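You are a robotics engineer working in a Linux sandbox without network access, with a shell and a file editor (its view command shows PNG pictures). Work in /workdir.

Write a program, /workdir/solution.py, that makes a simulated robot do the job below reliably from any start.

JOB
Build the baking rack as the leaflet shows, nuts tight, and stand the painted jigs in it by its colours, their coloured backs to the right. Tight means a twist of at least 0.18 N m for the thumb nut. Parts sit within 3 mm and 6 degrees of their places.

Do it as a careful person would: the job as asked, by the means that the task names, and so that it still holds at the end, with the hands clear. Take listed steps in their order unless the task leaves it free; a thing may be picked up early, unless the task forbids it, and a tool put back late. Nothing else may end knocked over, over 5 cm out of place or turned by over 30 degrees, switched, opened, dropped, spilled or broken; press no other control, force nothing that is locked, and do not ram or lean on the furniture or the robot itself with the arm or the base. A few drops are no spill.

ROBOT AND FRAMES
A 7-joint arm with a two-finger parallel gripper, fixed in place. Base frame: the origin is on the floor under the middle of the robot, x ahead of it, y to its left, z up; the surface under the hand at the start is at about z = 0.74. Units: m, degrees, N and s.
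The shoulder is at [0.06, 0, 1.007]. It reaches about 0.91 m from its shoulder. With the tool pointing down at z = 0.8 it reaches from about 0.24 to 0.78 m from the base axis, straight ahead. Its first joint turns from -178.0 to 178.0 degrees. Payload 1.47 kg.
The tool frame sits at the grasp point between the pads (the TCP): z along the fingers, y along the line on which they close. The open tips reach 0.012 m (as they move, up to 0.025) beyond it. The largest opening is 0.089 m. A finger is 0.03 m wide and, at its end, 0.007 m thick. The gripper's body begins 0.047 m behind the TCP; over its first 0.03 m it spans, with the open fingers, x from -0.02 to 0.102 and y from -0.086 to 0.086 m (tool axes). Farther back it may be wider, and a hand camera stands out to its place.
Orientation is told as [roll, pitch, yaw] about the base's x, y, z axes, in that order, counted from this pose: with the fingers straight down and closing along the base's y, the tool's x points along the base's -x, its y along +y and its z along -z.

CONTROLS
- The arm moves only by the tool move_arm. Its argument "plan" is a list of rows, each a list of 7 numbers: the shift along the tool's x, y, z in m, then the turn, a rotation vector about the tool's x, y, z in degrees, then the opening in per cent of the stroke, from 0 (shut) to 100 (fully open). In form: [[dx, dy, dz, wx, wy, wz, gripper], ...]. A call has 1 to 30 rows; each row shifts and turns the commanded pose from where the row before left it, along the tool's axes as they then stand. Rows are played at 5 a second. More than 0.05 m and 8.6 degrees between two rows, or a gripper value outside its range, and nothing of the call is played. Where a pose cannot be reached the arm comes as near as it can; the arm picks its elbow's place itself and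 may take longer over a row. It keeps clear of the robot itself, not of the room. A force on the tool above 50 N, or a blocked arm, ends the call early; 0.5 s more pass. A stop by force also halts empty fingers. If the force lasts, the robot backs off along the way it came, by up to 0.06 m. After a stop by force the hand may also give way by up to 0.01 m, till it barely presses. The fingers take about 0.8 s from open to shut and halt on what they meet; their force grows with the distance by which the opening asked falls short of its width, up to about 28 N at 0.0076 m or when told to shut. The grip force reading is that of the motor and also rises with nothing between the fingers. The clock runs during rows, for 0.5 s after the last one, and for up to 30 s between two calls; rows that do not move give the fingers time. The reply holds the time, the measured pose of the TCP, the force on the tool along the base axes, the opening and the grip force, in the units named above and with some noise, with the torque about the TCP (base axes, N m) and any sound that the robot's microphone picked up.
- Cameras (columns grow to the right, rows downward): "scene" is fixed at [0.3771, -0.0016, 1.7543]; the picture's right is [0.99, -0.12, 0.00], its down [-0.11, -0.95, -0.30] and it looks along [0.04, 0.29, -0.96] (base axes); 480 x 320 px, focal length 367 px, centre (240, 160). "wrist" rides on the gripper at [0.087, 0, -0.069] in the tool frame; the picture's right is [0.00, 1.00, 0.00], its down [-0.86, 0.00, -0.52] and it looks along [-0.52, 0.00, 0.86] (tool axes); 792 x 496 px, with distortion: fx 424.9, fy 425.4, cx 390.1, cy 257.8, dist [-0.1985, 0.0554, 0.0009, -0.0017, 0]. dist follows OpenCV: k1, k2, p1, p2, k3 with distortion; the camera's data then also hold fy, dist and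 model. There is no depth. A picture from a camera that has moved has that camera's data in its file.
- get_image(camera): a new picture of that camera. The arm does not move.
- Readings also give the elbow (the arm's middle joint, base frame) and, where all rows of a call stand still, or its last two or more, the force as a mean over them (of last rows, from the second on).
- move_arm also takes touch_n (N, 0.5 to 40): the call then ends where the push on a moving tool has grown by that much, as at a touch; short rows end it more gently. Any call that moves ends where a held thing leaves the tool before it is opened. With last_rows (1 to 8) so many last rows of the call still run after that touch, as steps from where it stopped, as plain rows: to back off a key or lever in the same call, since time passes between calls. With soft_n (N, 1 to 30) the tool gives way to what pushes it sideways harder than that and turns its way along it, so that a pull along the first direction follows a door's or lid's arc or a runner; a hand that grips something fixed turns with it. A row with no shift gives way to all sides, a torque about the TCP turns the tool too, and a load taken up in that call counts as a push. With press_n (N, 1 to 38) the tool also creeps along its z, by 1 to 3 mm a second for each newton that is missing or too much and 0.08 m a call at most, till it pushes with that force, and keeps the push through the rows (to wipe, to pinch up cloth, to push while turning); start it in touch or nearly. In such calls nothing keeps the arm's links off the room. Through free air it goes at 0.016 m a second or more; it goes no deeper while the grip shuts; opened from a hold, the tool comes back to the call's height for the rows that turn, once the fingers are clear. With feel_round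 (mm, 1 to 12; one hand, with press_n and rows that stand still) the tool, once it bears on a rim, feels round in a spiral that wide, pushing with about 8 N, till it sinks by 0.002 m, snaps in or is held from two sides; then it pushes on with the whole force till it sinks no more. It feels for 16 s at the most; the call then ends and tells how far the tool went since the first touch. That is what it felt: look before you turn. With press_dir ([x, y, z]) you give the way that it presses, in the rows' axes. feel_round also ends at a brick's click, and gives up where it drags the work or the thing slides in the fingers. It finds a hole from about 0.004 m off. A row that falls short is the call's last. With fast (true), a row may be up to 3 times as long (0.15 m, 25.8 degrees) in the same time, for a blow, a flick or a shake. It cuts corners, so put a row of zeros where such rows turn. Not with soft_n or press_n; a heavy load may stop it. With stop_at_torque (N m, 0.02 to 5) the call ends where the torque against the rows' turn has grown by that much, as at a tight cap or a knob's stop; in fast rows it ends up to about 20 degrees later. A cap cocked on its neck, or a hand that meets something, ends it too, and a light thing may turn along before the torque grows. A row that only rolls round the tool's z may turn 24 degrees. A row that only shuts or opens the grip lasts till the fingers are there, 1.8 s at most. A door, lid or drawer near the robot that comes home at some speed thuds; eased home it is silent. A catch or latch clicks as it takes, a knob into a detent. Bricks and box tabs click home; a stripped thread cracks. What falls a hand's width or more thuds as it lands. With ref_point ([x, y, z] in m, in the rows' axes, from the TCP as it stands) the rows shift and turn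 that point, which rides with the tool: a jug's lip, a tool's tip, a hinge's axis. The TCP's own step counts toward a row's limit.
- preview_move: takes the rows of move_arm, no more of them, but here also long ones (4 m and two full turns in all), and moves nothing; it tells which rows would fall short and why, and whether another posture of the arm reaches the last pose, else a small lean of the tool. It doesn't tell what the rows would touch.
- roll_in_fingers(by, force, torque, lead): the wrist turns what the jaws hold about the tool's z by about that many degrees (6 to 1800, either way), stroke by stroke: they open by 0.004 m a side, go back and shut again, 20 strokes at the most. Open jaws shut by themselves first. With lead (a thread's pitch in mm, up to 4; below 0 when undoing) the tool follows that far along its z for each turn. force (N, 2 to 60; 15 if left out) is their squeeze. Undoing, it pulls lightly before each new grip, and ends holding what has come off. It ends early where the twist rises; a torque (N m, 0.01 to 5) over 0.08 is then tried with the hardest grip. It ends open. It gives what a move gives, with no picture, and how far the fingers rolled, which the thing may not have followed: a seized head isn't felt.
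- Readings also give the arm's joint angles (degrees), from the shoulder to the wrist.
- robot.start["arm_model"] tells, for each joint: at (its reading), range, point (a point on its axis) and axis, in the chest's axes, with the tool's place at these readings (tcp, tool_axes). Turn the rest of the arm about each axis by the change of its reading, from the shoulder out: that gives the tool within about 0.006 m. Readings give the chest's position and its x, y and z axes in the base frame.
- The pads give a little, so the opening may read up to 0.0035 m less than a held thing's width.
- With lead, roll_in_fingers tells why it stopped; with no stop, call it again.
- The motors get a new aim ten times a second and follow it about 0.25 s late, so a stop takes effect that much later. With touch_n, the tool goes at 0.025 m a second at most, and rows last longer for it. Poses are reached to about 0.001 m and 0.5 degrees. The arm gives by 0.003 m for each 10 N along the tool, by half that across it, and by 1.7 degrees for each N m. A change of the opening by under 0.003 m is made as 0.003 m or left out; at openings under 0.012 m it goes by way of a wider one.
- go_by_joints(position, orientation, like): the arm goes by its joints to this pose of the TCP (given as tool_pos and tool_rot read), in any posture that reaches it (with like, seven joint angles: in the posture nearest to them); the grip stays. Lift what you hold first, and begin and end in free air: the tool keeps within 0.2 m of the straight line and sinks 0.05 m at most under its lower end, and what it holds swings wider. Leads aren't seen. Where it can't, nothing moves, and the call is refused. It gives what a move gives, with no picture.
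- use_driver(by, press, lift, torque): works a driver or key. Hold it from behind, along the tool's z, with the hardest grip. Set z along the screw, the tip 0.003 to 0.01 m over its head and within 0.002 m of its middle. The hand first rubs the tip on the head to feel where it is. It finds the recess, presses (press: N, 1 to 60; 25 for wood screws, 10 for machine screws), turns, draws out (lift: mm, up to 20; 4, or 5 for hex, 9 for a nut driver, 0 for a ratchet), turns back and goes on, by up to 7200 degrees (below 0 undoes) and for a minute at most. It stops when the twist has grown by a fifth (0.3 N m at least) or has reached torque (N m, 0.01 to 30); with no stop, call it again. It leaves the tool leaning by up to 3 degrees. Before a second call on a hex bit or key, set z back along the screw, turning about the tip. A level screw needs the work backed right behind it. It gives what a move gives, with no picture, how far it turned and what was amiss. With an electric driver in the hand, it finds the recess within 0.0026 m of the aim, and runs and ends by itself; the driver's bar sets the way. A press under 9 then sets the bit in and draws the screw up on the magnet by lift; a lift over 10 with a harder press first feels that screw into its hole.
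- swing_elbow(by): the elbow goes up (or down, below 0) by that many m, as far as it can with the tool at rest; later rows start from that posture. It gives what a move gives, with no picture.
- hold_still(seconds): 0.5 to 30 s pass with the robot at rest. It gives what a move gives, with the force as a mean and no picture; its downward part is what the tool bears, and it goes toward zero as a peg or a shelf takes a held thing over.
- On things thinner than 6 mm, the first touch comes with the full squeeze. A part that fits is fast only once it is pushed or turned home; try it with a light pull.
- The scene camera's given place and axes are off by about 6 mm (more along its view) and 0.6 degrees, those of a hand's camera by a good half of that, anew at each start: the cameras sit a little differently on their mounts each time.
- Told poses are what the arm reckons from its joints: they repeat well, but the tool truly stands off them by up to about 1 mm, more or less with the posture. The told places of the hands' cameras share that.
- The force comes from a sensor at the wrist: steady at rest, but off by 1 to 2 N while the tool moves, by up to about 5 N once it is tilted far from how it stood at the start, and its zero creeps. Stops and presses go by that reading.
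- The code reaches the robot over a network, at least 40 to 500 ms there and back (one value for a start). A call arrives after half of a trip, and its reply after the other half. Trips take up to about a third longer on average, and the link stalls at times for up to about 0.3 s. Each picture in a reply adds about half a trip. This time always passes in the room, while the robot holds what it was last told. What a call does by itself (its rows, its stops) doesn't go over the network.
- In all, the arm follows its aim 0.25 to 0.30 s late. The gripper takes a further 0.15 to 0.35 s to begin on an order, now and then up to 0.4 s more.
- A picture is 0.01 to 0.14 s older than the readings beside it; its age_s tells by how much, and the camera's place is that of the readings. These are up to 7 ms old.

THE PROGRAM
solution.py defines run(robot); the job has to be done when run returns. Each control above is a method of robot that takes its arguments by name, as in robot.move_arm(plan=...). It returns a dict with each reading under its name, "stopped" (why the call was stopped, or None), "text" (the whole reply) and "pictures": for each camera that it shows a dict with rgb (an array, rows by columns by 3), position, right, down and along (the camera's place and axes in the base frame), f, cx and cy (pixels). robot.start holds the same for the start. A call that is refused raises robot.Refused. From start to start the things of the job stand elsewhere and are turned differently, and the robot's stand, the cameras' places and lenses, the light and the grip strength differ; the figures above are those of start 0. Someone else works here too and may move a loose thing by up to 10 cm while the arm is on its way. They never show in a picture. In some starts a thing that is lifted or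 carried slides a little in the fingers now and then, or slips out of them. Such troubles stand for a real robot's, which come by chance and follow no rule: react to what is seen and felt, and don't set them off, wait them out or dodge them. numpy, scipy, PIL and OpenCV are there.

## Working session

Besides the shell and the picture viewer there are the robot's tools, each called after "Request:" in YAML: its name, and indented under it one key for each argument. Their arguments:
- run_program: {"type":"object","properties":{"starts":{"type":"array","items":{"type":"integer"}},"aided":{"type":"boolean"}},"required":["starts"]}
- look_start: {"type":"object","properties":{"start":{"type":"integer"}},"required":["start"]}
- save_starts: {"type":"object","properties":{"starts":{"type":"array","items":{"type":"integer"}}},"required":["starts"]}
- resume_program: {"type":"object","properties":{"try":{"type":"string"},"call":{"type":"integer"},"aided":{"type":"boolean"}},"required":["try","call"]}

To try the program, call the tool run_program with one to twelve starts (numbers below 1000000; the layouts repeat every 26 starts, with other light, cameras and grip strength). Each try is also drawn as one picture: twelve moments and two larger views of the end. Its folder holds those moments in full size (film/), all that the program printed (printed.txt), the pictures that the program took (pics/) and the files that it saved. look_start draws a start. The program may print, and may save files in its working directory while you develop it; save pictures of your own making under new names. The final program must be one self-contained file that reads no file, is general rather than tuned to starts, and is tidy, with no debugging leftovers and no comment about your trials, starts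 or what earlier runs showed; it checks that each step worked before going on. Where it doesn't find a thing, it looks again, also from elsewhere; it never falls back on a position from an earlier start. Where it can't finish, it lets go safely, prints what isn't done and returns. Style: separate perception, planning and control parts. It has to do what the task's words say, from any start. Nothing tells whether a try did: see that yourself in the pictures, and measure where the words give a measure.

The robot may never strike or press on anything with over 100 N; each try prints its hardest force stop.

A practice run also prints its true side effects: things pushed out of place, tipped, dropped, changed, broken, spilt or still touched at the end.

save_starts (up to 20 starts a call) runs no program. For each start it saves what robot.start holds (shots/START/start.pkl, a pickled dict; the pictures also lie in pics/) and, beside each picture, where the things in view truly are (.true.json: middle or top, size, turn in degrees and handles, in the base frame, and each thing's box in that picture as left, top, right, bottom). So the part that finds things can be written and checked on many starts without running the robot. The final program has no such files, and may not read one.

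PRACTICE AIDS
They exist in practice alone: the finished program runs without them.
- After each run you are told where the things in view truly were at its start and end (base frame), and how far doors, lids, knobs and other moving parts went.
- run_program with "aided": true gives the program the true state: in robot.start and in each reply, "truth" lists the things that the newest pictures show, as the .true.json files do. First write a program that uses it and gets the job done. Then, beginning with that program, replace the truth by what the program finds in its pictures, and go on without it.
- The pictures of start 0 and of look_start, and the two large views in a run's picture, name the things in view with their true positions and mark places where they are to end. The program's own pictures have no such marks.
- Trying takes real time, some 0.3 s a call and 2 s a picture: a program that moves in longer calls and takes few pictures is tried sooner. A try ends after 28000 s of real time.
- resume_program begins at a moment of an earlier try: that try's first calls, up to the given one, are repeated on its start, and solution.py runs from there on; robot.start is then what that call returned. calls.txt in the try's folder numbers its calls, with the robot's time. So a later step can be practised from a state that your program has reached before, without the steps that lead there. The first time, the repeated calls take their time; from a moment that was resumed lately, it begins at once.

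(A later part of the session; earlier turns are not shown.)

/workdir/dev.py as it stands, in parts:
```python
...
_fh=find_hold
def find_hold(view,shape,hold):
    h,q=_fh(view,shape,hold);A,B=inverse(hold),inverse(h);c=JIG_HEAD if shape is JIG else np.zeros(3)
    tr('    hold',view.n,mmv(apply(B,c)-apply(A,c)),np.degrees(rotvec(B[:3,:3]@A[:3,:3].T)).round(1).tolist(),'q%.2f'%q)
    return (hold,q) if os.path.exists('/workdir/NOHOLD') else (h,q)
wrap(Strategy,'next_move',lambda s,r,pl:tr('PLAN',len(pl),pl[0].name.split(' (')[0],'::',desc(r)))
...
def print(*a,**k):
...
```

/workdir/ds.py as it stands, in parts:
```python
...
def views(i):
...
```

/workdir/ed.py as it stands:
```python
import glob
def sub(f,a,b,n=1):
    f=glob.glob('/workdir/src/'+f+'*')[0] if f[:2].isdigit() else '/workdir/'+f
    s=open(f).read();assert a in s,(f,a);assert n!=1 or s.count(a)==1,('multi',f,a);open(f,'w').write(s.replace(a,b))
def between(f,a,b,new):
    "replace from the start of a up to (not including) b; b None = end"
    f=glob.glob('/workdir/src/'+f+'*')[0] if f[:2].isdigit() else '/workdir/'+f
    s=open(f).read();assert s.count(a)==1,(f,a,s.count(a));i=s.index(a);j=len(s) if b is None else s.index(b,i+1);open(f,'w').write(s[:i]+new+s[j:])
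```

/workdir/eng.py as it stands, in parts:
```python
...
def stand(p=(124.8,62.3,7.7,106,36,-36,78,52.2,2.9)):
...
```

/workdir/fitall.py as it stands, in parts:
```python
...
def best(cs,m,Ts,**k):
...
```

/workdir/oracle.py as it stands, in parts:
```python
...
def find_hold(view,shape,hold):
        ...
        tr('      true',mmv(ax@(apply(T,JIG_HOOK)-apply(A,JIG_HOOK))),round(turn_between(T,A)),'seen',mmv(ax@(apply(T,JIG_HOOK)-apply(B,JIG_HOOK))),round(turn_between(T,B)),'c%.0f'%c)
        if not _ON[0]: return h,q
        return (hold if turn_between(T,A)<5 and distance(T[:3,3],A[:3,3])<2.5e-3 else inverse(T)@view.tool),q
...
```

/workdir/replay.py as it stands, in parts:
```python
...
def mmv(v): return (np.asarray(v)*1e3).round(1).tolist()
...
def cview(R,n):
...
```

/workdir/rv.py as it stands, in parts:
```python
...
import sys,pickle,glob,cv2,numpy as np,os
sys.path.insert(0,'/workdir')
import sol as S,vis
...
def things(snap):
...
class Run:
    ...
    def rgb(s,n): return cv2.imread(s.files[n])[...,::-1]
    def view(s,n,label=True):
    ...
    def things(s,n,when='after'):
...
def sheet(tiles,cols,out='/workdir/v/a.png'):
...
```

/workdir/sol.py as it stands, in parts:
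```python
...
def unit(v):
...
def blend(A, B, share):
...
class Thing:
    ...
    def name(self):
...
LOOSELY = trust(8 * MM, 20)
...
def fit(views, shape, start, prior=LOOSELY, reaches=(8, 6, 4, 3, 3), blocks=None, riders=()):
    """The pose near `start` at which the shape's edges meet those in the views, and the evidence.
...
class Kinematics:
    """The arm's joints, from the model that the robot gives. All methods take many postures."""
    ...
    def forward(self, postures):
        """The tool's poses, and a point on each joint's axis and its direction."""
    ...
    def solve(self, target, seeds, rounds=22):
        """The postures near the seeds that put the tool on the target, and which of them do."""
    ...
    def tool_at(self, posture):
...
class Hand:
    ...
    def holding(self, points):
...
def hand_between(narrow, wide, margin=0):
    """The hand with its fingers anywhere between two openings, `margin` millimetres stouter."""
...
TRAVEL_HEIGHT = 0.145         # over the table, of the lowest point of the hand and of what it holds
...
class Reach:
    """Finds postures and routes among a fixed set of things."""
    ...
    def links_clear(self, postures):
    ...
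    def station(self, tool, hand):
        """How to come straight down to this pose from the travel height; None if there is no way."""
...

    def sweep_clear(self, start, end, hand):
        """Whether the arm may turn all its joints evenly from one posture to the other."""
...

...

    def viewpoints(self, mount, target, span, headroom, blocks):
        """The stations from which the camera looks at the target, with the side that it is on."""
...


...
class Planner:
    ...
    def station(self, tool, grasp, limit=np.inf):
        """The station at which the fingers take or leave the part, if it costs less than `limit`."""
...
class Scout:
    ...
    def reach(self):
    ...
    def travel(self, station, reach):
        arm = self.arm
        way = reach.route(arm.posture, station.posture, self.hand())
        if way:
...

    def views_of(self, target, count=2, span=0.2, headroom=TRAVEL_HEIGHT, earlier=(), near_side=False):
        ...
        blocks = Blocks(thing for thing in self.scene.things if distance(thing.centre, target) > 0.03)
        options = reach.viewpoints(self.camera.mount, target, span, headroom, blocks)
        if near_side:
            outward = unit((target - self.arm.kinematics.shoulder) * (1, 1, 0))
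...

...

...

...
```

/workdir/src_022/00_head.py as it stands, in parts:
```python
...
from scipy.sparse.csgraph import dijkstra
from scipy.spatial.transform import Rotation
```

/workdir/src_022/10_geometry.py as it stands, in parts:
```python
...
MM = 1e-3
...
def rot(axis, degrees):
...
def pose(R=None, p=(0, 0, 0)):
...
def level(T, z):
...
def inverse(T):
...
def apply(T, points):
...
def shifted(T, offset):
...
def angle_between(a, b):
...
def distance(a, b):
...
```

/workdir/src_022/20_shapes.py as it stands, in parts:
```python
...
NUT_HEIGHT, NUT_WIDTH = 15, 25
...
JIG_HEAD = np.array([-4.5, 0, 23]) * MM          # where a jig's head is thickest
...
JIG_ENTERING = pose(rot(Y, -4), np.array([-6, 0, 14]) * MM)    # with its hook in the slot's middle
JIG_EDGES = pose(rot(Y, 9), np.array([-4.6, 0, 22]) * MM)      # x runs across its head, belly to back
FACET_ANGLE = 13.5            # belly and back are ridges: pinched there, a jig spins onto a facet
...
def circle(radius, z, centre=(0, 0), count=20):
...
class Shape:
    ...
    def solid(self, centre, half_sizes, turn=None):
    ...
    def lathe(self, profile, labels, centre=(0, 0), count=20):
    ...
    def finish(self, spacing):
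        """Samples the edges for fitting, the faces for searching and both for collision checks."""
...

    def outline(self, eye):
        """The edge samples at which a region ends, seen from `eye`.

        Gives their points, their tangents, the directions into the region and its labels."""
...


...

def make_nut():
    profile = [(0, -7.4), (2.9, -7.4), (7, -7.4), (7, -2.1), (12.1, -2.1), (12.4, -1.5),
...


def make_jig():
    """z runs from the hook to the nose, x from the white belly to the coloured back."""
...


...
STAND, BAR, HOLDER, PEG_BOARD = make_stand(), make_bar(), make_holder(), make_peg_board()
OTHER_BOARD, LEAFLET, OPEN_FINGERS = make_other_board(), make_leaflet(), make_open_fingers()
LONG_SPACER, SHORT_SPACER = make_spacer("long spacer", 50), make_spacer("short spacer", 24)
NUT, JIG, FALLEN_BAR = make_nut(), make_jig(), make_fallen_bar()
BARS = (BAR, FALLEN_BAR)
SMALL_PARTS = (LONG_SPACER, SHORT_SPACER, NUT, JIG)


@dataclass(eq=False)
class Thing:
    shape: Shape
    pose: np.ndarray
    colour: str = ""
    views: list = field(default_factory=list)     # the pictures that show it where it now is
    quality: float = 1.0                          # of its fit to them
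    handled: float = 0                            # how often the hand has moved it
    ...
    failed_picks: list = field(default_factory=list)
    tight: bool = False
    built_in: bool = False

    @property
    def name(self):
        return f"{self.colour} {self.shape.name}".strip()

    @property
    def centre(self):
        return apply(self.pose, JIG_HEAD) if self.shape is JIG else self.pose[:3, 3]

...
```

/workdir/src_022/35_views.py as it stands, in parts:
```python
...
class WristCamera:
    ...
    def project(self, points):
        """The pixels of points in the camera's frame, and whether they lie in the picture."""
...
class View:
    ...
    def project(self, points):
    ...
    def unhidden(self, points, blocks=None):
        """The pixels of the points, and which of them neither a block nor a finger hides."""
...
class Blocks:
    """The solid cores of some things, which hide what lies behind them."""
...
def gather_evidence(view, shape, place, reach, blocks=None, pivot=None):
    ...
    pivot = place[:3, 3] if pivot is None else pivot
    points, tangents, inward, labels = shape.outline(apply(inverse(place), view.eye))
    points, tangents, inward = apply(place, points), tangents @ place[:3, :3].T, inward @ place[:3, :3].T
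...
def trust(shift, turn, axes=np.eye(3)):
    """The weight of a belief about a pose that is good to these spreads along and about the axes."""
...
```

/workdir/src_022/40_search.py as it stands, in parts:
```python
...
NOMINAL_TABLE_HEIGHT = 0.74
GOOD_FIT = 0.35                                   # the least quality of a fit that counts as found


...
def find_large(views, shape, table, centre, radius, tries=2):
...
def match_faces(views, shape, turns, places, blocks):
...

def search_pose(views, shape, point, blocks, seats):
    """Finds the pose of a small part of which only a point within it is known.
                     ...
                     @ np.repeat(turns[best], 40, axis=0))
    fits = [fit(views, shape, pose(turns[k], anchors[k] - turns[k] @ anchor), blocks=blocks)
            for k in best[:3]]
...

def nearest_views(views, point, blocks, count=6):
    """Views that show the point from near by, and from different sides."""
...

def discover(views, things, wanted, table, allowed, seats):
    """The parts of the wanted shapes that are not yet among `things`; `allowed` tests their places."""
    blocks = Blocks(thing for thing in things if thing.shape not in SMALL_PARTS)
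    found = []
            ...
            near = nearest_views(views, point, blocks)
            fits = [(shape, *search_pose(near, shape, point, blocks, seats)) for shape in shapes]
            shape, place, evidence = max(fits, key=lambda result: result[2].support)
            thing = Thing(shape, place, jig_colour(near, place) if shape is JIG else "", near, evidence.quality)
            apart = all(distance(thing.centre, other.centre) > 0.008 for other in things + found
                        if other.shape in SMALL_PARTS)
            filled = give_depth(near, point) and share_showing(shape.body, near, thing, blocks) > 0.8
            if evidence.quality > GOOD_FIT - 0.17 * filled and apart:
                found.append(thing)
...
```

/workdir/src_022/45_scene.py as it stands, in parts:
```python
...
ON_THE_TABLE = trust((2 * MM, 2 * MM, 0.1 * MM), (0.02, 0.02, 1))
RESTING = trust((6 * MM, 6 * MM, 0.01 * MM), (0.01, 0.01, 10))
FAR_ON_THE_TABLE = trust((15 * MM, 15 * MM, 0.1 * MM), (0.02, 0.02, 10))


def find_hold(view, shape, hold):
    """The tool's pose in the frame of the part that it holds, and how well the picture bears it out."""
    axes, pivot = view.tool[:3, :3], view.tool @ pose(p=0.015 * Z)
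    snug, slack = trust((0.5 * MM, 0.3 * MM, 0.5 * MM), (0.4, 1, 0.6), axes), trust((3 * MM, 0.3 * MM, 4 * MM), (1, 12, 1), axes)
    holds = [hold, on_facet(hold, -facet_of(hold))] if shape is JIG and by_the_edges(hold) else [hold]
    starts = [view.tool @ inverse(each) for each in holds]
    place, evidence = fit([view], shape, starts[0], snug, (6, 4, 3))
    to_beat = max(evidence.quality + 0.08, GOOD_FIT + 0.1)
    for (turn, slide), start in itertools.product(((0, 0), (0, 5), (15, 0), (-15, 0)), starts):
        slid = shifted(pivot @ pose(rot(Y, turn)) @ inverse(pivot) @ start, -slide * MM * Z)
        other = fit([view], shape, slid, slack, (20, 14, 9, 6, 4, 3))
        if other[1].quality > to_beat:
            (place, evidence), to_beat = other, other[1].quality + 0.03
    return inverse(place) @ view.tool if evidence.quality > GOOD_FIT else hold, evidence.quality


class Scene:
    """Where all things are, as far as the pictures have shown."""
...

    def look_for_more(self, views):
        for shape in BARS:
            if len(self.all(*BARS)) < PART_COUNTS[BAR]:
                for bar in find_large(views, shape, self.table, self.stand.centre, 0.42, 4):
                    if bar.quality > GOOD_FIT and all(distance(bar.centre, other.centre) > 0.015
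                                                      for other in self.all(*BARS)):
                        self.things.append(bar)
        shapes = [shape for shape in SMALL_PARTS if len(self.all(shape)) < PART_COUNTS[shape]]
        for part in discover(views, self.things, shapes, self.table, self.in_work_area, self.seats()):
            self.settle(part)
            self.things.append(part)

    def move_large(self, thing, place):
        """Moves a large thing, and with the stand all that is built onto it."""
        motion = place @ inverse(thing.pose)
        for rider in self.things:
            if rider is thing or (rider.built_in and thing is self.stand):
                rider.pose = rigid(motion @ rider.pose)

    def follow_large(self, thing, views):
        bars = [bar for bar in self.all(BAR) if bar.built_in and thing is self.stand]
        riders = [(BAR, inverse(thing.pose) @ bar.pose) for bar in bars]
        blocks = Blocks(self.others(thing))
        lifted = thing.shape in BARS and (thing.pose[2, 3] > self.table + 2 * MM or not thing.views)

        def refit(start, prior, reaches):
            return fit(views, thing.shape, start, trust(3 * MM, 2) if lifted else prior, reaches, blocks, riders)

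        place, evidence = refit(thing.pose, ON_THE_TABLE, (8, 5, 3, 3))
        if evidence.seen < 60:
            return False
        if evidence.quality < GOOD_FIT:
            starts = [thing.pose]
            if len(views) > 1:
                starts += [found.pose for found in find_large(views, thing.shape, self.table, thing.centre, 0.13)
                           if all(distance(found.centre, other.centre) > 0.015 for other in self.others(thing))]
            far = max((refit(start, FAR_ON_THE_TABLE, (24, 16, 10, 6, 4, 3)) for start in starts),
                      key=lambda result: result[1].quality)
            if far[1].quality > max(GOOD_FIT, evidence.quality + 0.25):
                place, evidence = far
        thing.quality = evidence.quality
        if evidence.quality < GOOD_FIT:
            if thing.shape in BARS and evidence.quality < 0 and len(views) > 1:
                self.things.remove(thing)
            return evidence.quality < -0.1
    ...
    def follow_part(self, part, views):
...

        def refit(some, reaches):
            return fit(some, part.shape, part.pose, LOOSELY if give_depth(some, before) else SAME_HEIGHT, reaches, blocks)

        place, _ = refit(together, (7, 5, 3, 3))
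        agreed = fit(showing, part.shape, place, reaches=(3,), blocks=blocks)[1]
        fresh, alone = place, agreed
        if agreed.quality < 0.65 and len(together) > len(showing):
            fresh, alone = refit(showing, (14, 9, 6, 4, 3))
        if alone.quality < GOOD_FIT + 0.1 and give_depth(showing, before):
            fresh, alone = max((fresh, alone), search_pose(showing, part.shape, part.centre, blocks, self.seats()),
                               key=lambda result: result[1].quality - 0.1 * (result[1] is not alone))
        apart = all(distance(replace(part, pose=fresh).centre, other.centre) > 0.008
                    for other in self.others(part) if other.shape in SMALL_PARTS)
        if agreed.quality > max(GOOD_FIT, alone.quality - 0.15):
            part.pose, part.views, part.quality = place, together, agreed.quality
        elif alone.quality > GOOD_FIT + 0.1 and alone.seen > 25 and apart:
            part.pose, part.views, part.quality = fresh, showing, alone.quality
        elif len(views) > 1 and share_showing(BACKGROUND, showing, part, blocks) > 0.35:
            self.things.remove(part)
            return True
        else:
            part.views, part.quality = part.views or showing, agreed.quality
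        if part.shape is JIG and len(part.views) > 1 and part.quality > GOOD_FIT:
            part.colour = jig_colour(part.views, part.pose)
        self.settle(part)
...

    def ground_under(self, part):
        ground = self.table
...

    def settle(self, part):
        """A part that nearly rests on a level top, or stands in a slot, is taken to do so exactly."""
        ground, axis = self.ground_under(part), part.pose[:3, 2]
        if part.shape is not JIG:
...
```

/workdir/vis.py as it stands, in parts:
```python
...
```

```bash
cd /workdir; python - <<'E'
from ed import *
sub('00','from scipy.spatial.transform','from scipy.spatial import KDTree\nfrom scipy.spatial.transform')
sub('20','rot(Y, 9), np.array([-4.6, 0, 22])','rot(Y, 8), np.array([-5.1, 0, 22])')
sub('20','''    @property
    def centre(self):''','''    @property
    def sure(self):
        return self.built_in or self.quality > GOOD_FIT and len(self.failed_picks) < 2

    @property
    def centre(self):''')
sub('20','''    tight: bool = False
''','''    idle_runs: int = 0                            # how often a nut was turned without getting tight
    tight: bool = False
''')
sub('20','''SMALL_PARTS = (LONG_SPACER, SHORT_SPACER, NUT, JIG)
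''','''SMALL_PARTS = (LONG_SPACER, SHORT_SPACER, NUT, JIG)
GOOD_FIT = 0.35                                   # the least quality of a fit that counts as found


def resting_turns(shape):
    """The ways in which a small part can come to rest on a level top."""
    if shape is JIG:
        return [rot(X, side * 93) @ rot(Z, -side * spin) for side in (1, -1) for spin in (0, FACET_ANGLE)]
    return [rot(X, tilt) for tilt in ((0, 46, 90, 180) if shape is NUT else (0, 90))]
''')
sub('40','''GOOD_FIT = 0.35                                   # the least quality of a fit that counts as found
''','''RESTING = trust((6 * MM, 6 * MM, 0.01 * MM), (0.01, 0.01, 10))
''')
sub('45','''RESTING = trust((6 * MM, 6 * MM, 0.01 * MM), (0.01, 0.01, 10))
''','')
between('40','def search_pose(','    rng = ','''def free_fits(views, shape, point, blocks):
    """The best fits, turned any way, of a small part of which only a point within it is known."""
''')
between('40','    fits = [fit(views, shape, pose(turns[k]','def nearest_views','''    return [fit(views, shape, pose(turns[k], anchors[k] - turns[k] @ anchor), blocks=blocks) for k in best[:3]]


def resting_fits(views, shape, point, blocks, ground):
    """The best fits of a small part that rests near the point on a level top at this height."""
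    anchor = JIG_HEAD if shape is JIG else np.zeros(3)
    steps = np.linspace(-1, 1, 5) * (0.02 if shape is LONG_SPACER else 0.007)
    spots = point + np.array([(x, y, 0) for x in steps for y in steps])
    starts = []
    for turn in resting_turns(shape):
        turns = np.array([rot(Z, yaw) @ turn for yaw in range(0, 360, 360 if abs(turn[2, 2]) > 0.99 else 15)])
        turns, places = np.repeat(turns, len(spots), axis=0), (spots - (turns @ anchor)[:, None]).reshape(-1, 3)
        places[:, 2] = ground - (shape.skin @ turn[2]).min()
        scores = match_faces(views[:4], shape, turns, places, blocks)
        starts.append(pose(turns[scores.argmax()], places[scores.argmax()]))
    prior = trust((6 * MM, 6 * MM, 0.1 * MM), (1, 1, 10)) if shape is JIG else RESTING
    return [fit(views, shape, start, prior, (14, 9, 6, 4, 3, 3), blocks) for start in starts]


''')
sub('40','''def discover(views, things, wanted, table, allowed, seats):
    """The parts of the wanted shapes that are not yet among `things`; `allowed` tests their places."""
''','''def discover(views, things, wanted, table, allowed, identify):
    """The parts of the wanted shapes that are not yet among `things`.

    `allowed` tests their places, and `identify` gives the part that best fits at a point."""
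''')
between('40','            fits = [(shape, *search_pose(','            apart = all(','''            thing = identify(shapes, point, near, blocks)
''')
sub('40','share_showing(shape.body, near, thing, blocks) > 0.8\n            if evidence.quality >','share_showing(thing.shape.body, near, thing, blocks) > 0.8\n            if thing.quality >')
# scene
between('45','def find_hold(','class Scene','''def find_hold(view, shape, hold):
    """The tool's pose in the frame of the part that it holds, and how well the picture bears it out."""
    axes, pivot = view.tool[:3, :3], view.tool @ pose(p=0.015 * Z)
    snug = trust((0.5 * MM, 0.3 * MM, 0.5 * MM), (0.4, 0.3 if shape is JIG else 1, 0.6), axes)
    slack = trust((3 * MM, 0.3 * MM, 4 * MM), (1, 12, 1), axes)
    start = view.tool @ inverse(hold)
    place, evidence = fit([view], shape, start, snug, (6, 4, 3))
    to_beat = max(evidence.quality + (0.2 if shape is JIG else 0.08), GOOD_FIT + 0.1)
    for turn, slide in ((0, 0), (0, 5), (15, 0), (-15, 0)):
        slid = shifted(pivot @ pose(rot(Y, turn)) @ inverse(pivot) @ start, -slide * MM * Z)
        other = fit([view], shape, slid, slack, (20, 14, 9, 6, 4, 3))
        if other[1].quality > to_beat:
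            (place, evidence), to_beat = other, other[1].quality + 0.03
    return inverse(place) @ view.tool if evidence.quality > GOOD_FIT else hold, evidence.quality


''')
between('45','    def look_for_more','    def move_large','''    def look_for_more(self, views):
        for shape in BARS:
            if len(self.all(*BARS)) < PART_COUNTS[BAR]:
                for bar in find_large(views, shape, self.table, self.stand.centre, 0.42, 4):
                    if (bar.quality > GOOD_FIT and bar.pose[2, 3] > self.table - 3 * MM
                            and all(distance(bar.centre, other.centre) > 0.015 for other in self.all(*BARS))):
                        self.things.append(bar)
        shapes = [shape for shape in SMALL_PARTS if sum(part.sure for part in self.all(shape)) < PART_COUNTS[shape]]
        for part in discover(views, self.things, shapes, self.table, self.in_work_area, self.identify):
            self.settle(part)
            self.things.append(part)

    def identify(self, shapes, point, views, blocks, instead_of=None):
        """The part of one of the shapes that best explains what the views show at the point."""
        options = []
        for shape in shapes:
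            likely = resting_fits(views, shape, point, blocks, self.ground_under(point))
            likely += [fit(views, shape, seat, trust(2 * MM, 5), blocks=blocks) for seat in self.seats()
                       if shape is JIG and distance(apply(seat, JIG_HEAD), point) < 0.018]
            for bonus, fits in ((0.05, likely), (0, free_fits(views, shape, point, blocks))):
                for place, evidence in fits:
                    part = Thing(shape, place, "", views, evidence.quality)
                    options.append((evidence.support + evidence.seen * (bonus - self.oddness(part, instead_of)), part))
        part = max(options, key=lambda option: option[0])[1]
        part.colour = jig_colour(views, part.pose) if part.shape is JIG else ""
        return part

    def oddness(self, part, instead_of):
        """What it takes off the quality of a fit that it is sunk into the ground or hangs in the air."""
        skin = part.skin
        gap = (skin[:, 2].min() - self.ground_under(part.centre)) / MM
        if gap < 0:
            return 0 if part.shape is JIG and part.pose[2, 2] > 0.9 else np.clip(0.1 * (-gap - 1.5), 0, 0.4)
        if gap > 2:
            others = np.vstack([thing.skin for thing in self.others(part, instead_of)])
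            others = others[(np.linalg.norm(others - part.centre, axis=1) < 0.07) & (others[:, 2] < skin[:, 2].max())]
            if KDTree(skin).query(others, distance_upper_bound=3 * MM)[0].min(initial=np.inf) == np.inf:
                return min(0.3, 0.08 * (gap - 2))
        return 0

''')
sub('45','''            if thing.shape in BARS and evidence.quality < 0 and len(views) > 1:
''','''            close = [view for view in views if distance(view.eye, thing.centre) < 0.36
                     and view.unhidden(thing.centre[None] + 0.03 * Z, blocks)[1][0]]
            if thing.shape in BARS and evidence.quality < 0 and len(close) > 1:
''')
between('45','        def refit(some, reaches):','        elif len(views) > 1 and share_showing(BACKGROUND','''        def refit(some, reaches):
            place, _ = fit(some, part.shape, part.pose, LOOSELY if give_depth(some, before) else SAME_HEIGHT,
                           reaches, blocks)
            evidence = fit(showing, part.shape, place, reaches=(3,), blocks=blocks)[1]
            return replace(part, pose=place, views=some, quality=evidence.quality), evidence.seen

        def merit(option):
            return option.quality - self.oddness(option, part)

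        kept, seen = refit(together, (7, 5, 3, 3))
        fresh = kept
        if kept.quality < 0.65 and len(together) > len(showing):
            fresh, seen = refit(showing, (14, 9, 6, 4, 3))
        if merit(fresh) < 0.55 and give_depth(showing, before):
            shapes = next(shapes for _, shapes in KINDS if part.shape in shapes)
            fresh = max(fresh, self.identify(shapes, before, showing, blocks, part),
                        key=lambda option: merit(option) - 0.1 * (option is not fresh))
        apart = all(distance(fresh.centre, other.centre) > 0.008
                    for other in self.others(part) if other.shape in SMALL_PARTS)
        if kept.quality > GOOD_FIT and merit(kept) > merit(fresh) - 0.15:
            part.pose, part.views, part.quality = kept.pose, together, kept.quality
        elif fresh.quality > GOOD_FIT + 0.1 and seen > 25 and apart:
            part.shape, part.pose, part.views, part.quality = fresh.shape, fresh.pose, showing, fresh.quality
''')
sub('45','part.views or showing, agreed.quality','part.views or showing, kept.quality')
between('45','    def ground_under','    def settle','''    def ground_under(self, point):
        ground = self.table
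        for thing in self.things:
            if thing.shape not in (*SMALL_PARTS, LEAFLET):
                for place, half in thing.shape.boxes:
                    local = apply(inverse(thing.pose @ place), point)
                    if (np.abs(local[:2]) < half[:2]).all() and local[2] > half[2]:
                        ground = max(ground, point[2] - local[2] + half[2])
        return ground

''')
sub('45','ground, axis = self.ground_under(part), part.pose','ground, axis = self.ground_under(part.centre), part.pose')
sub('dev.py',"return (hold,q) if os.path.exists('/workdir/NOHOLD') else (h,q)","return h,q")
E
python build.py; (time python replay.py 22_107 22_118 22_122 ) 2>&1 | cut -c1-400 | tail -70
```

```text
0 17 miss0 bronze jig@[294,-80,5]t90:LOST
18 29 miss0 bronze jig@[293,-80,5]t90:ok
61  miss0 slotted bar@[33,156,14]t0:[-0.3,-2.3,0.0]/0q0.91
62 63 miss0 slotted bar@[34,156,14]t0:ok
96 97 miss0 -nut +nut[-280.2,56.1,7.7]q0.26
102 103 miss0 bronze jig@[294,-80,5]t90:[2.4,-2.0,1.2]/1q0.55
22_107 {'n': 1400, 'lost': 1, 'bad': 57, 'e': 1.21, 'removed': 1, 'ghost': 0} cpu 61
53 54 miss0 -short spacer +short spacer[57.8,-127.9,12.0]q0.96 short spacer@[310,-27,12]t0:[1.9,-1.1,-0.4]/0q0.95
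63  miss0 slotted bar@[-2,-216,14]t0:[2.1,-0.9,-0.1]/0q0.82
64  miss0 slotted bar@[-2,-216,14]t0:ok
67  miss0 short spacer@[310,-27,12]t0:ok
142 144 miss0 +nut[85.6,-195.0,12.9]q0.29
22_118 {'n': 2279, 'lost': 0, 'bad': 12, 'e': 1.18, 'removed': 1, 'ghost': 0} cpu 127
34 35 miss0 -blue jig +blue jig[-130.4,-85.0,6.4]q0.80
38 39 miss0 -blue jig +blue jig[-120.5,-88.3,7.7]q0.74 blue jig@[-132,-67,6]t85:[-0.2,-1.6,3.1]/2q0.74
52  miss0 blue jig@[-132,-67,6]t85:ok
22_122 {'n': 901, 'lost': 0, 'bad': 2, 'e': 1.22, 'removed': 2, 'ghost': 0} cpu 189

real	2m58.968s
user	3m7.098s
sys	0m1.553s
```

```bash
cd /workdir; cat > idn.py <<'E'
"idn.py RUN shape x,y,z(stand mm) n..: all hypotheses at a point"
from replay import *
R=Run(sys.argv[1]);shape={'nut':NUT,'jig':JIG,'long':LONG_SPACER,'short':SHORT_SPACER}[sys.argv[2]];ns=[int(n) for n in sys.argv[4:]]
sc=Scene(R.cam,np.array([.06,0,1.007]));sc.things=R.things(ns[-1]);sc.stand=sc.all(STAND)[0];sc.table=R.log[ns[0]]['table']
p=apply(sc.stand.pose,np.array(eval(sys.argv[3]))*MM);sc.things=[t for t in sc.things if distance(t.centre,p)>.015];V=[cview(R,n) for n in ns];B=Blocks(sc.things)
print([(u['name'],u['tilt'],mmv(np.array(u['centre'])-p)) for n in ns[-1:] for u in R.log[n]['truth'] if distance(u['centre'],p)<.02])
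for k,F in(('rest',resting_fits(V,shape,p,B,sc.ground_under(p))),('free',free_fits(V,shape,p,B))):
    for T,e in F: t=Thing(shape,T);print(k,mmv(t.centre-p),'tilt %.0f seen %d sup %.0f q%.2f odd %.2f'%(angle_between(T[:3,2],Z),e.seen,e.support,e.quality,sc.oddness(t,None)))
t=sc.identify([shape],p,V,B);tiles=[]
for v in V:
    c=np.round(v.project(p)[0]).astype(int);x0,y0=np.clip(c[0]-50,0,692),np.clip(c[1]-50,0,396)
    for im in(np.uint8(255*(R.rgb(v.n)[...,::-1]/255.)**.7),np.array(vis.PAL,np.uint8)[v.labels[0]][...,::-1]):
        im=cv2.resize(im[y0:y0+100,x0:x0+100].copy(),None,fx=2.5,fy=2.5)
        for q in v.project(apply(t.pose,t.shape.outline(apply(inverse(t.pose),v.eye))[0]))[0]: cv2.circle(im,tuple(np.round((q-(x0,y0)+.5)*2.5).astype(int).tolist()),1,(0,255,0),-1)
        tiles.append(im)
sheet(tiles,6,'/workdir/v/'+os.environ.get('O','a')+'.png')
E
python idn.py 22_107 nut -280,56,8 95 96 97; O=b python idn.py 22_118 nut 85.6,-195,12.9 142 143 144; python -c "
import cv2,numpy as np;cv2.imwrite('v/a.png',np.vstack([cv2.imread('v/a.png'),cv2.imread('v/b.png')]))"
```

```text
[]
rest [0.1, -0.1, -0.4] tilt 0 seen 450 sup 10 q0.02 odd 0.00
rest [-0.2, 0.8, 2.4] tilt 46 seen 444 sup -49 q-0.11 odd 0.00
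rest [-0.2, 3.8, 4.6] tilt 90 seen 362 sup -38 q-0.10 odd 0.00
rest [-0.7, -0.8, -0.4] tilt 180 seen 340 sup 18 q0.05 odd 0.00
free [-0.2, -0.7, -4.6] tilt 1 seen 446 sup 109 q0.24 odd 0.28
free [-0.3, -0.8, -4.7] tilt 1 seen 446 sup 113 q0.25 odd 0.29
free [-0.4, -0.4, -4.5] tilt 6 seen 446 sup 94 q0.21 odd 0.34
[]
rest [2.7, -2.1, -5.2] tilt 0 seen 440 sup -10 q-0.02 odd 0.00
rest [3.7, -0.7, -2.4] tilt 46 seen 392 sup 14 q0.04 odd 0.00
rest [6.7, -1.3, -0.2] tilt 90 seen 368 sup 42 q0.11 odd 0.00
rest [5.9, -5.2, -5.2] tilt 180 seen 346 sup 0 q0.00 odd 0.00
free [2.4, -2.2, 2.2] tilt 173 seen 344 sup 86 q0.25 odd 0.30
free [2.2, -3.3, 1.3] tilt 156 seen 342 sup 76 q0.22 odd 0.02
free [1.6, -2.2, 0.3] tilt 157 seen 340 sup 64 q0.18 odd 0.00
```

View /workdir/v/a.png

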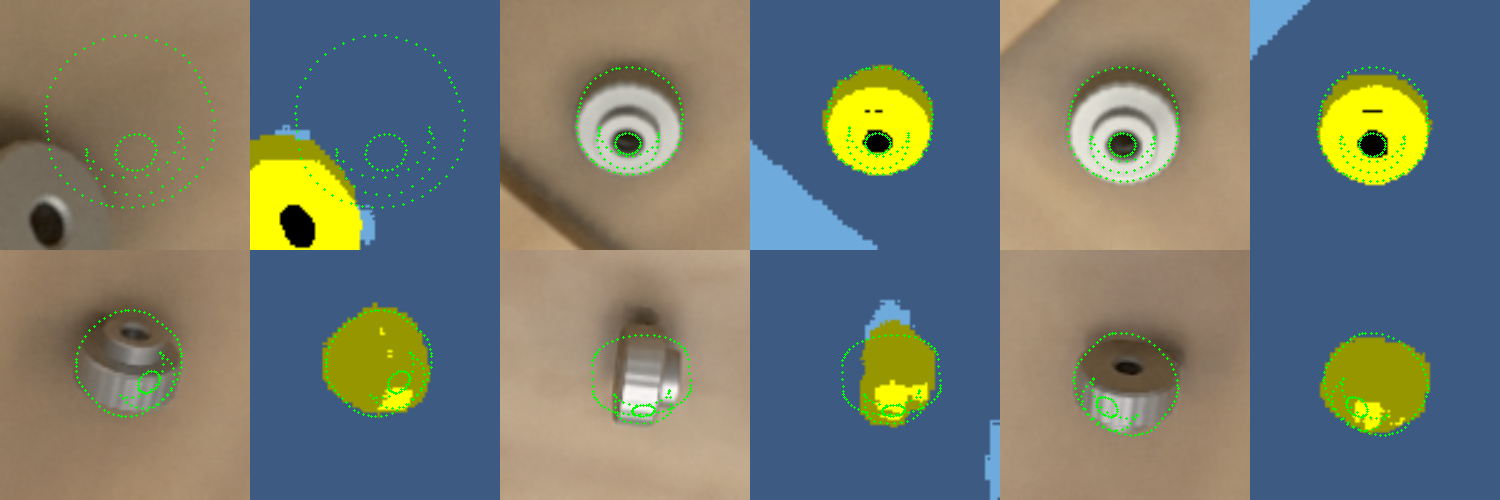

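```bash
cd /workdir; sed -n 72,150p src/20_shapes.py
```

```text
    cells = np.round(points / spacing).astype(int) @ (1, 1 << 16, 1 << 32)
    return points[np.unique(cells, return_index=True)[1]]


class Shape:
    """A surface of labelled faces. The labels in `body` together make up its silhouette."""

    def __init__(self, name, body=0):
        self.name, self.body = name, body
        self.faces, self.face_labels, self.edges = [], [], []
        self.boxes = []                           # (pose, half sizes) of its solid cores
        self.wire = np.zeros((0, 3))

    def loft(self, rings, labels):
        """Joins rings that run anticlockwise, from the bottom to the top."""
        rings = np.array(rings, float) * MM
        rows, count = len(rings) - 1, rings.shape[1]
        labels = np.broadcast_to(np.reshape(labels, (rows, -1)), (rows, count))
        onward = np.roll(rings, -1, axis=1)
        quads = np.stack([rings[:-1], onward[:-1], onward[1:], rings[1:]], axis=2)
        normals = unit(np.cross(quads[:, :, 2] - quads[:, :, 0], quads[:, :, 3] - quads[:, :, 1]))
        self.faces += list(quads.reshape(-1, 4, 3))
        self.face_labels += list(labels.ravel())

        def side(i, j):
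            return normals[i, j], labels[i, j], quads[i, j].mean(axis=0)

        for i, j in itertools.product(range(rows), range(count)):
            self.edges.append((rings[i, j], rings[i + 1, j], side(i, j), side(i, j - 1)))
            if i:
                self.edges.append((rings[i, j], onward[i, j], side(i, j), side(i - 1, j)))
        return self

    def block(self, half_x, half_y, bottom, top, top_label, side_label=0):
        self.solid((0, 0, (bottom + top) / 2), (half_x, half_y, (top - bottom) / 2))
        return self.loft([rectangle(0, 0, bottom), rectangle(half_x, half_y, bottom),
                          rectangle(half_x, half_y, top), rectangle(0, 0, top)],
                         [side_label, side_label, top_label])

    def solid(self, centre, half_sizes, turn=None):
        self.boxes.append((pose(turn, np.array(centre) * MM), np.array(half_sizes) * MM))
        return self

    def lathe(self, profile, labels, centre=(0, 0), count=20):
        return self.loft([circle(radius, z, centre, count) for radius, z in profile], labels)

    def patch(self, rim, label, hole=False):
        """A flat outline that has `label` inside it or, if it is a hole, around it."""
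        rim = np.array(rim, float) * MM
        middle = rim.mean(axis=0)
        normal = unit(np.cross(rim[1] - rim[0], rim[2] - rim[1]))
        for a, b in zip(rim, np.roll(rim, -1, axis=0)):
            toward = a + b - middle if hole else middle
            self.edges.append((a, b, (normal, label, toward), (normal, 0, toward)))
        return self

    def finish(self, spacing):
        """Samples the edges for fitting, the faces for searching and both for collision checks."""
        starts, ends = (np.array([edge[k] for edge in self.edges]) for k in (0, 1))
        normals, labels, middles = (np.array([[edge[2][k], edge[3][k]] for edge in self.edges])
                                    for k in range(3))
        counts = np.ceil(np.linalg.norm(ends - starts, axis=1) / (spacing * MM) - 1e-6).astype(int)
        index = np.repeat(np.arange(len(counts)), counts)
        shares = np.concatenate([(np.arange(n) + 0.5) / n for n in counts if n])
        self.points = starts[index] + (ends - starts)[index] * shares[:, None]
        self.tangents = unit(ends - starts)[index]
        self.normals, self.labels = normals[index], labels[index]
        self.inward = unit(middles[index] - self.points[:, None])

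        self.skin = thinned(np.vstack([spread_over(self.faces, spacing * 0.6 * MM), self.wire]), MM)

        faces, rng = np.array(self.faces), np.random.default_rng(0)
        areas = np.cross(faces[:, 2] - faces[:, 0], faces[:, 3] - faces[:, 1])
        sizes = np.cumsum(np.linalg.norm(areas, axis=1))
        index = np.searchsorted(sizes, (np.arange(100) + 0.5) / 100 * sizes[-1])
        self.marks = np.einsum("nk,nki->ni", rng.dirichlet(np.ones(4), 100), faces[index])
        self.mark_normals, self.mark_labels = unit(areas[index]), np.array(self.face_labels)[index]
        return self
```

```bash
cd /workdir; python - <<'E'
from ed import *
sub('20','''    def outline(self, eye):
        """The edge samples at which a region ends, seen from `eye`.
''','''    def outline(self, eye, up=Z):
        """The edge samples at which a region ends, seen from `eye`; `up` is the vertical.
''')
between('20','def make_nut():','def make_jig','''class Nut(Shape):
    """A knurled disc on a collar. Its flat faces are told from the knurl only when they are level."""

    def __init__(self):
        super().__init__("nut", KNURL | NUT_TOP | HOLE)
        profile = [(0, -7.4), (2.9, -7.4), (7, -7.4), (7, -2.1), (12.1, -2.1), (12.4, -1.5),
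                   (12.4, 6.8), (12.1, 7.4), (2.9, 7.4), (0, 7.4)]
        self.lathe(profile, [HOLE] + [NUT_TOP] * 3 + [KNURL] * 3 + [NUT_TOP, HOLE], count=24)
        self.solid((0, 0, 2.5), (11, 11, 6)).finish(2.5)
        self.length, self.mark_labels[:] = NUT_HEIGHT, self.body

    def outline(self, eye, up=Z):
        points, tangents, inward, labels = super().outline(eye)
        rays = points - eye
        at_disc = points + rays * (-1.5 * MM - points[:, 2:]) / rays[:, 2:]
        rim = (points[:, 2] > -2.2 * MM) & (np.hypot(*points[:, :2].T) > 9 * MM)
        keep = np.where(labels == self.body, rim | (np.hypot(*at_disc[:, :2].T) > 12.4 * MM), abs(up[2]) > 0.85)
        return points[keep], tangents[keep], inward[keep], labels[keep]


''')
sub('20','NUT, JIG, FALLEN_BAR = make_nut(),','NUT, JIG, FALLEN_BAR = Nut(),')
sub('35','shape.outline(apply(inverse(place), view.eye))','shape.outline(apply(inverse(place), view.eye), place[2, :3])')
sub('idn.py','t.shape.outline(apply(inverse(t.pose),v.eye))','t.shape.outline(apply(inverse(t.pose),v.eye),t.pose[2,:3])')
E
python build.py; python idn.py 22_107 nut -280,56,8 96 97; O=b python idn.py 22_118 nut 85.6,-195,12.9 142 143 144; python -c "
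import cv2,numpy as np;cv2.imwrite('v/a.png',np.vstack([cv2.imread('v/a.png'),cv2.imread('v/b.png')]))"
```

```text
[]
rest [0.1, -0.2, -0.4] tilt 0 seen 240 sup 78 q0.32 odd 0.00
rest [-1.3, 0.5, 2.4] tilt 46 seen 118 sup 28 q0.23 odd 0.00
rest [1.1, 0.8, 4.6] tilt 90 seen 147 sup 46 q0.30 odd 0.00
rest [-0.5, -0.9, -0.4] tilt 180 seen 242 sup 214 q0.86 odd 0.00
free [0.0, -0.6, -4.4] tilt 4 seen 238 sup 173 q0.71 odd 0.30
free [1.3, 0.8, -0.0] tilt 129 seen 120 sup 104 q0.83 odd 0.40
free [-1.5, -2.1, -3.4] tilt 50 seen 120 sup 103 q0.82 odd 0.40
[]
rest [2.3, -2.1, -5.2] tilt 0 seen 354 sup -12 q-0.03 odd 0.00
rest [2.0, -3.5, -2.4] tilt 46 seen 187 sup 76 q0.40 odd 0.00
rest [4.2, -3.3, -0.2] tilt 90 seen 217 sup 145 q0.65 odd 0.00
rest [5.7, -4.9, -5.2] tilt 180 seen 358 sup -78 q-0.22 odd 0.00
free [2.2, -1.9, -3.5] tilt 7 seen 358 sup 8 q0.02 odd 0.00
free [2.2, -2.1, -3.5] tilt 14 seen 364 sup 24 q0.07 odd 0.00
free [2.2, -1.7, -3.3] tilt 18 seen 367 sup 24 q0.07 odd 0.00
```

View /workdir/v/a.png

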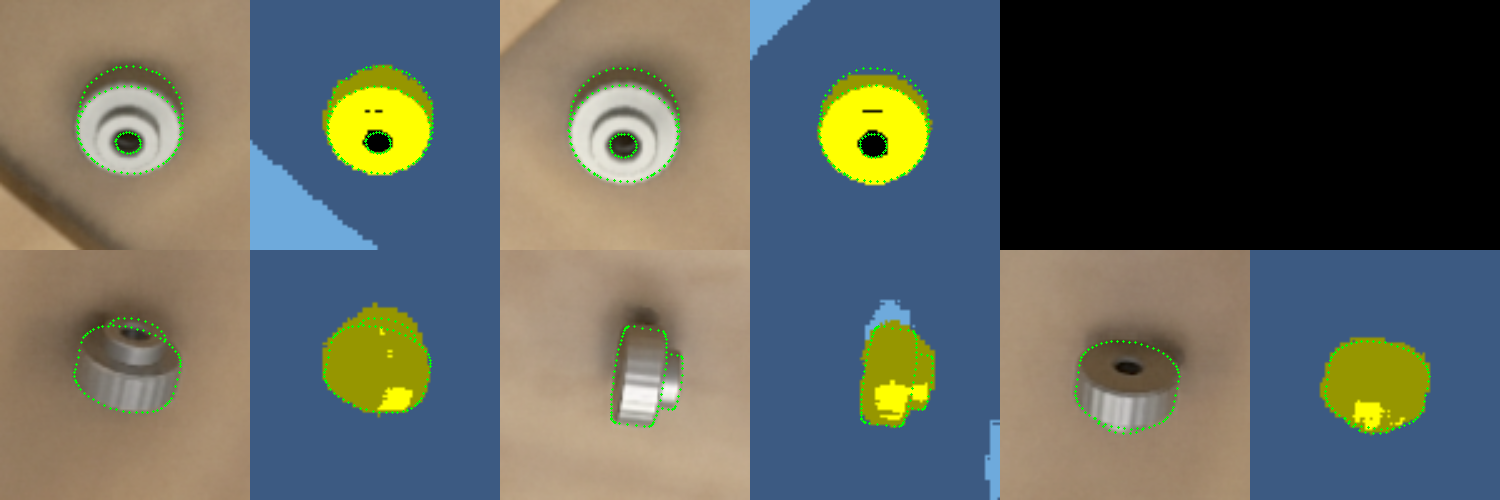

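```bash
cd /workdir; mkdir -p /tmp/rp && cp sol.py rv.py replay.py vis.py /tmp/rp/ && sed -i "s#sys.path.insert(0,'/workdir')#sys.path.insert(0,'/tmp/rp')#" /tmp/rp/rv.py && (cd /tmp/rp; nohup python replay.py 22_107 22_118 22_122 22_117 22_109 > a.log 2>&1 &) 
python - <<'E'
from ed import *
# routes
between('50','    def sweep_clear(','    def viewpoints','''    def sweep_peak(self, start, end, hand):
        """How high the tool gets if all joints turn evenly between two postures; infinite if that is unsafe."""
        postures = np.linspace(start, end, int(np.abs(end - start).max() / 3) + 3)
        tools = self.kinematics.forward(postures)[0]
        gaps = self.terrain.gaps(tools, hand.rest, self.terrain.coarse)
        lows = np.array([hand.lowest(tool) for tool in tools])
        clear = (gaps.min() > min(0.03, gaps[0] - 0.004, gaps[-1] - 0.004)
                 and lows.min() > min(self.table + TRAVEL_HEIGHT, lows[0], lows[-1]) - 0.012
                 and self.links_clear(postures[1:-1]))
        return tools[:, 2, 3].max() if clear else np.inf

    def low_road(self, start, end, hand, count, extra):
        """Postures that keep the tool on a straight line, `extra` above the travel height."""
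        first, last = self.kinematics.tool_at(start), self.kinematics.tool_at(end)
        way = []
        for share in np.linspace(0, 1, count + 2)[1:-1]:
            seed = start + share * (end - start)
            tool = pose(self.kinematics.tool_at(seed)[:3, :3], blend(first, last, share)[:3, 3])
            tool = shifted(tool, (self.table + TRAVEL_HEIGHT + extra - hand.lowest(tool)) * Z)
            solved, valid = self.kinematics.solve(tool, [seed])
            way += list(solved[valid & (np.abs(solved - seed).max() < 50)])
        return way

    def detours(self, start, end, hand):
        """Lists of postures to pass between two others, the plainest and lowest first."""
        yield []
        for count, extra in ((1, 0.005), (1, 0.02), (2, 0.01), (4, 0.01)):
            yield self.low_road(start, end, hand, count, extra)
        lifts = []
        for posture in (start, end):
            tool = self.kinematics.tool_at(posture)
            inward = unit((self.kinematics.shoulder - tool[:3, 3]) * (1, 1, 0))
            inward *= np.clip(distance(tool[:2, 3], self.kinematics.shoulder[:2]) - 0.42, -0.05, 0.1)
            for up in (0.05, 0.13):
                solved, valid = self.kinematics.solve(shifted(tool, inward + up * Z), [posture])
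                lifts.append(list(solved[valid]))
        middle = (start + end) / 2
        middle[1:6] = (-5, 0, 100, 0, 80)
        bows = [list(np.linspace(start, end, count + 2)[1:-1] - (0, back, 0, 0, 0, 0, 0))
                for count, back in ((1, 10), (1, 22), (3, 18), (4, 32))]
        yield from (bows[0], lifts[0], lifts[2], bows[1], lifts[0] + lifts[2], lifts[1] + lifts[3], *bows[2:],
                    [middle], lifts[1] + bows[3] + lifts[3], lifts[1] + [middle] + lifts[3])

    def route(self, start, end, hand, leeway):
        """The postures to pass on the way to `end`, if possible no more than `leeway` higher up than
        the ends; None if no way is clear."""
        ceiling = self.kinematics.forward(np.array([start, end]))[0][:, 2, 3].max() + leeway
        lowest, best = np.inf, None
        for detour in self.detours(start, end, hand):
            way = [start, *detour, end]
            peak = max(self.sweep_peak(a, b, hand) for a, b in zip(way, way[1:]))
            if peak < lowest:
                lowest, best = peak, way[1:]
            if peak < ceiling:
                break
        return best

''')
sub('65','reach.route(arm.posture, station.posture, self.hand())','reach.route(arm.posture, station.posture, self.hand(), 0.03 if self.held else 1)')
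sub('65','''        options = reach.viewpoints(self.camera.mount, target, span, headroom, blocks)
''','''        options = []
        for farther in (0, 0.08, 0.16):
            if len(options) < count:
                options += reach.viewpoints(self.camera.mount, target, span + farther, headroom, blocks)
''')
E
grep -n "sweep_clear\|\.route(" *.py src/* | grep -v "^sol" | cut -c1-140
cat > routes.py <<'E'
"routes.py RUN..: replan all moves between pictures with a held part"
import sys,rv,numpy as np,time,sol as S,sol_022 as O
for r in sys.argv[1:]:
    R=rv.Run(r);K=S.Kinematics(rv.START);out=[];t0=time.process_time()
    for n in range(1,len(R.log)):
        a,b=R.log[n-1],R.log[n]
        if a['hold'] is None or b['hold'] is None or np.abs(a['posture']-b['posture']).max()<15: continue
        th=R.things(n-1);h=[t for t in th if t.held][0];re=S.Reach(K,[t for t in th if not t.held],a['table'])
        hand=S.hand_between(.02,.02).holding(S.apply(S.inverse(a['hold']),h.shape.skin));tl=K.tool_at(b['posture'])
        e,ok=K.solve(S.shifted(tl,(a['table']+S.TRAVEL_HEIGHT-hand.lowest(tl))*S.Z),[b['posture']]);s=a['posture']
        if not ok[0]: continue
        ro=O.Reach(K,[t for t in th if not t.held],a['table']);res=[]
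        for w in(ro.route(s,e[0],hand),re.route(s,e[0],hand,.03)):
            res.append(w and (len(w),round(1e3*(max(re.sweep_peak(x,y,hand) for x,y in zip([s]+w,w))-a['table']))))
        if res[0]!=res[1] or res[1] is None or res[1][1]>230: out.append((n,h.shape.name[:3],*res))
    print(r,*out,'cpu %.0f'%(time.process_time()-t0))
E
python build.py; python routes.py 22_104 22_105 22_108 22_114 22_117 22_120 22_121 | sed 's/, /,/g'
```

```text
e1.py:183:                if not P.reach.route(a,b,h): log.append('NOROUTE%d'%(k+1));pickle.dump((P.reach,a,b,h),open(f'v/route{i}_{k}.pkl',
exlib.py:16:        way=Reach(s.a.kinematics,[t for t in s.th if t is not skip],s.tz).route(s.a.posture,st.posture,hand,load) or [st.posture
exp1.py:16:        way=Reach(s.a.kinematics,[t for t in s.th if t is not skip],s.tz).route(s.a.posture,st.posture,hand,load) or [st.posture]
exp3.py:16:        way=Reach(s.a.kinematics,[t for t in s.th if t is not skip],s.tz).route(s.a.posture,st.posture,hand,load) or [st.posture]
exp4.py:16:        way=Reach(s.a.kinematics,[t for t in s.th if t is not skip],s.tz).route(s.a.posture,st.posture,hand,load) or [st.posture]
offplan.py:56:                if not P.reach.route(a,b,h): log.append('NOROUTE%d'%(k+1));pickle.dump((P.reach,a,b,h),open(f'v/route{i}_{k}.p
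src/65_looking.py:48:        way = reach.route(arm.posture, station.posture, self.hand(), 0.03 if self.held else 1)
22_104 (120,'jig',(2,255),(2,217)) (132,'jig',(2,314),(2,238)) (138,'jig',(3,267),(3,267)) (267,'jig',(2,261),(2,228)) (279,'jig',(2,234),(3,214)) (285,'jig',(2,313),(2,223)) (295,'jig',(2,287),(2,229)) cpu 2
22_105 (108,'jig',(2,328),(2,224)) (114,'jig',(2,333),(2,222)) (126,'jig',(2,329),(5,228)) (138,'jig',(2,261),(2,212)) (164,'jig',(2,343),(2,220)) (180,'jig',(2,303),(5,223)) (204,'jig',(2,389),(3,225)) (212,'jig',(2,326),(2,218)) (219,'jig',(2,391),(4,221)) cpu 4
22_108 (108,'jig',(1,234),(1,234)) (123,'jig',(2,259),(2,207)) (135,'jig',(3,266),(3,266)) (195,'jig',(1,233),(1,233)) (197,'jig',(1,232),(1,232)) (199,'jig',(1,232),(1,232)) (205,'jig',(1,235),(1,235)) (245,'jig',(2,337),(2,230)) (257,'jig',(2,233),(2,214)) (264,'jig',(2,345),(3,219)) (282,'jig',(2,350),(3,217)) (307,'jig',(2,346),(3,217)) cpu 5
22_114 (21,'jig',(2,252),(3,208)) (23,'jig',(2,288),(5,219)) (25,'jig',(3,270),(5,221)) (54,'jig',(2,329),(5,228)) (144,'jig',(1,237),(1,237)) (156,'jig',(2,263),(2,224)) (162,'jig',(2,332),(2,224)) (168,'jig',(2,245),(2,227)) (307,'jig',(2,328),(4,203)) (346,'jig',(2,265),(2,226)) (384,'jig',(2,301),(3,201)) (392,'jig',(4,239),(4,239)) (399,'jig',(2,245),(2,206)) cpu 3
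22_117 (81,'sho',(1,222),(2,202)) (176,'jig',(2,325),(5,228)) (182,'jig',(2,365),(2,231)) (215,'jig',(2,267),(2,209)) (260,'jig',(2,236),(2,228)) (266,'jig',(2,317),(2,223)) cpu 2
22_120 (127,'jig',(2,373),(2,225)) (133,'jig',(2,315),(3,223)) (139,'jig',(1,238),(1,238)) (145,'jig',(2,338),(2,223)) (151,'jig',(1,232),(1,232)) (164,'jig',(2,400),(2,215)) (208,'jig',(2,329),(5,222)) (235,'jig',(2,294),(5,217)) cpu 2
22_121 (109,'jig',(2,304),(2,224)) (121,'jig',(2,320),(2,268)) (127,'jig',(2,333),(2,229)) (170,'jig',(2,345),(2,228)) (182,'jig',(2,333),(2,228)) (191,'jig',(2,316),(2,222)) cpu 2
```

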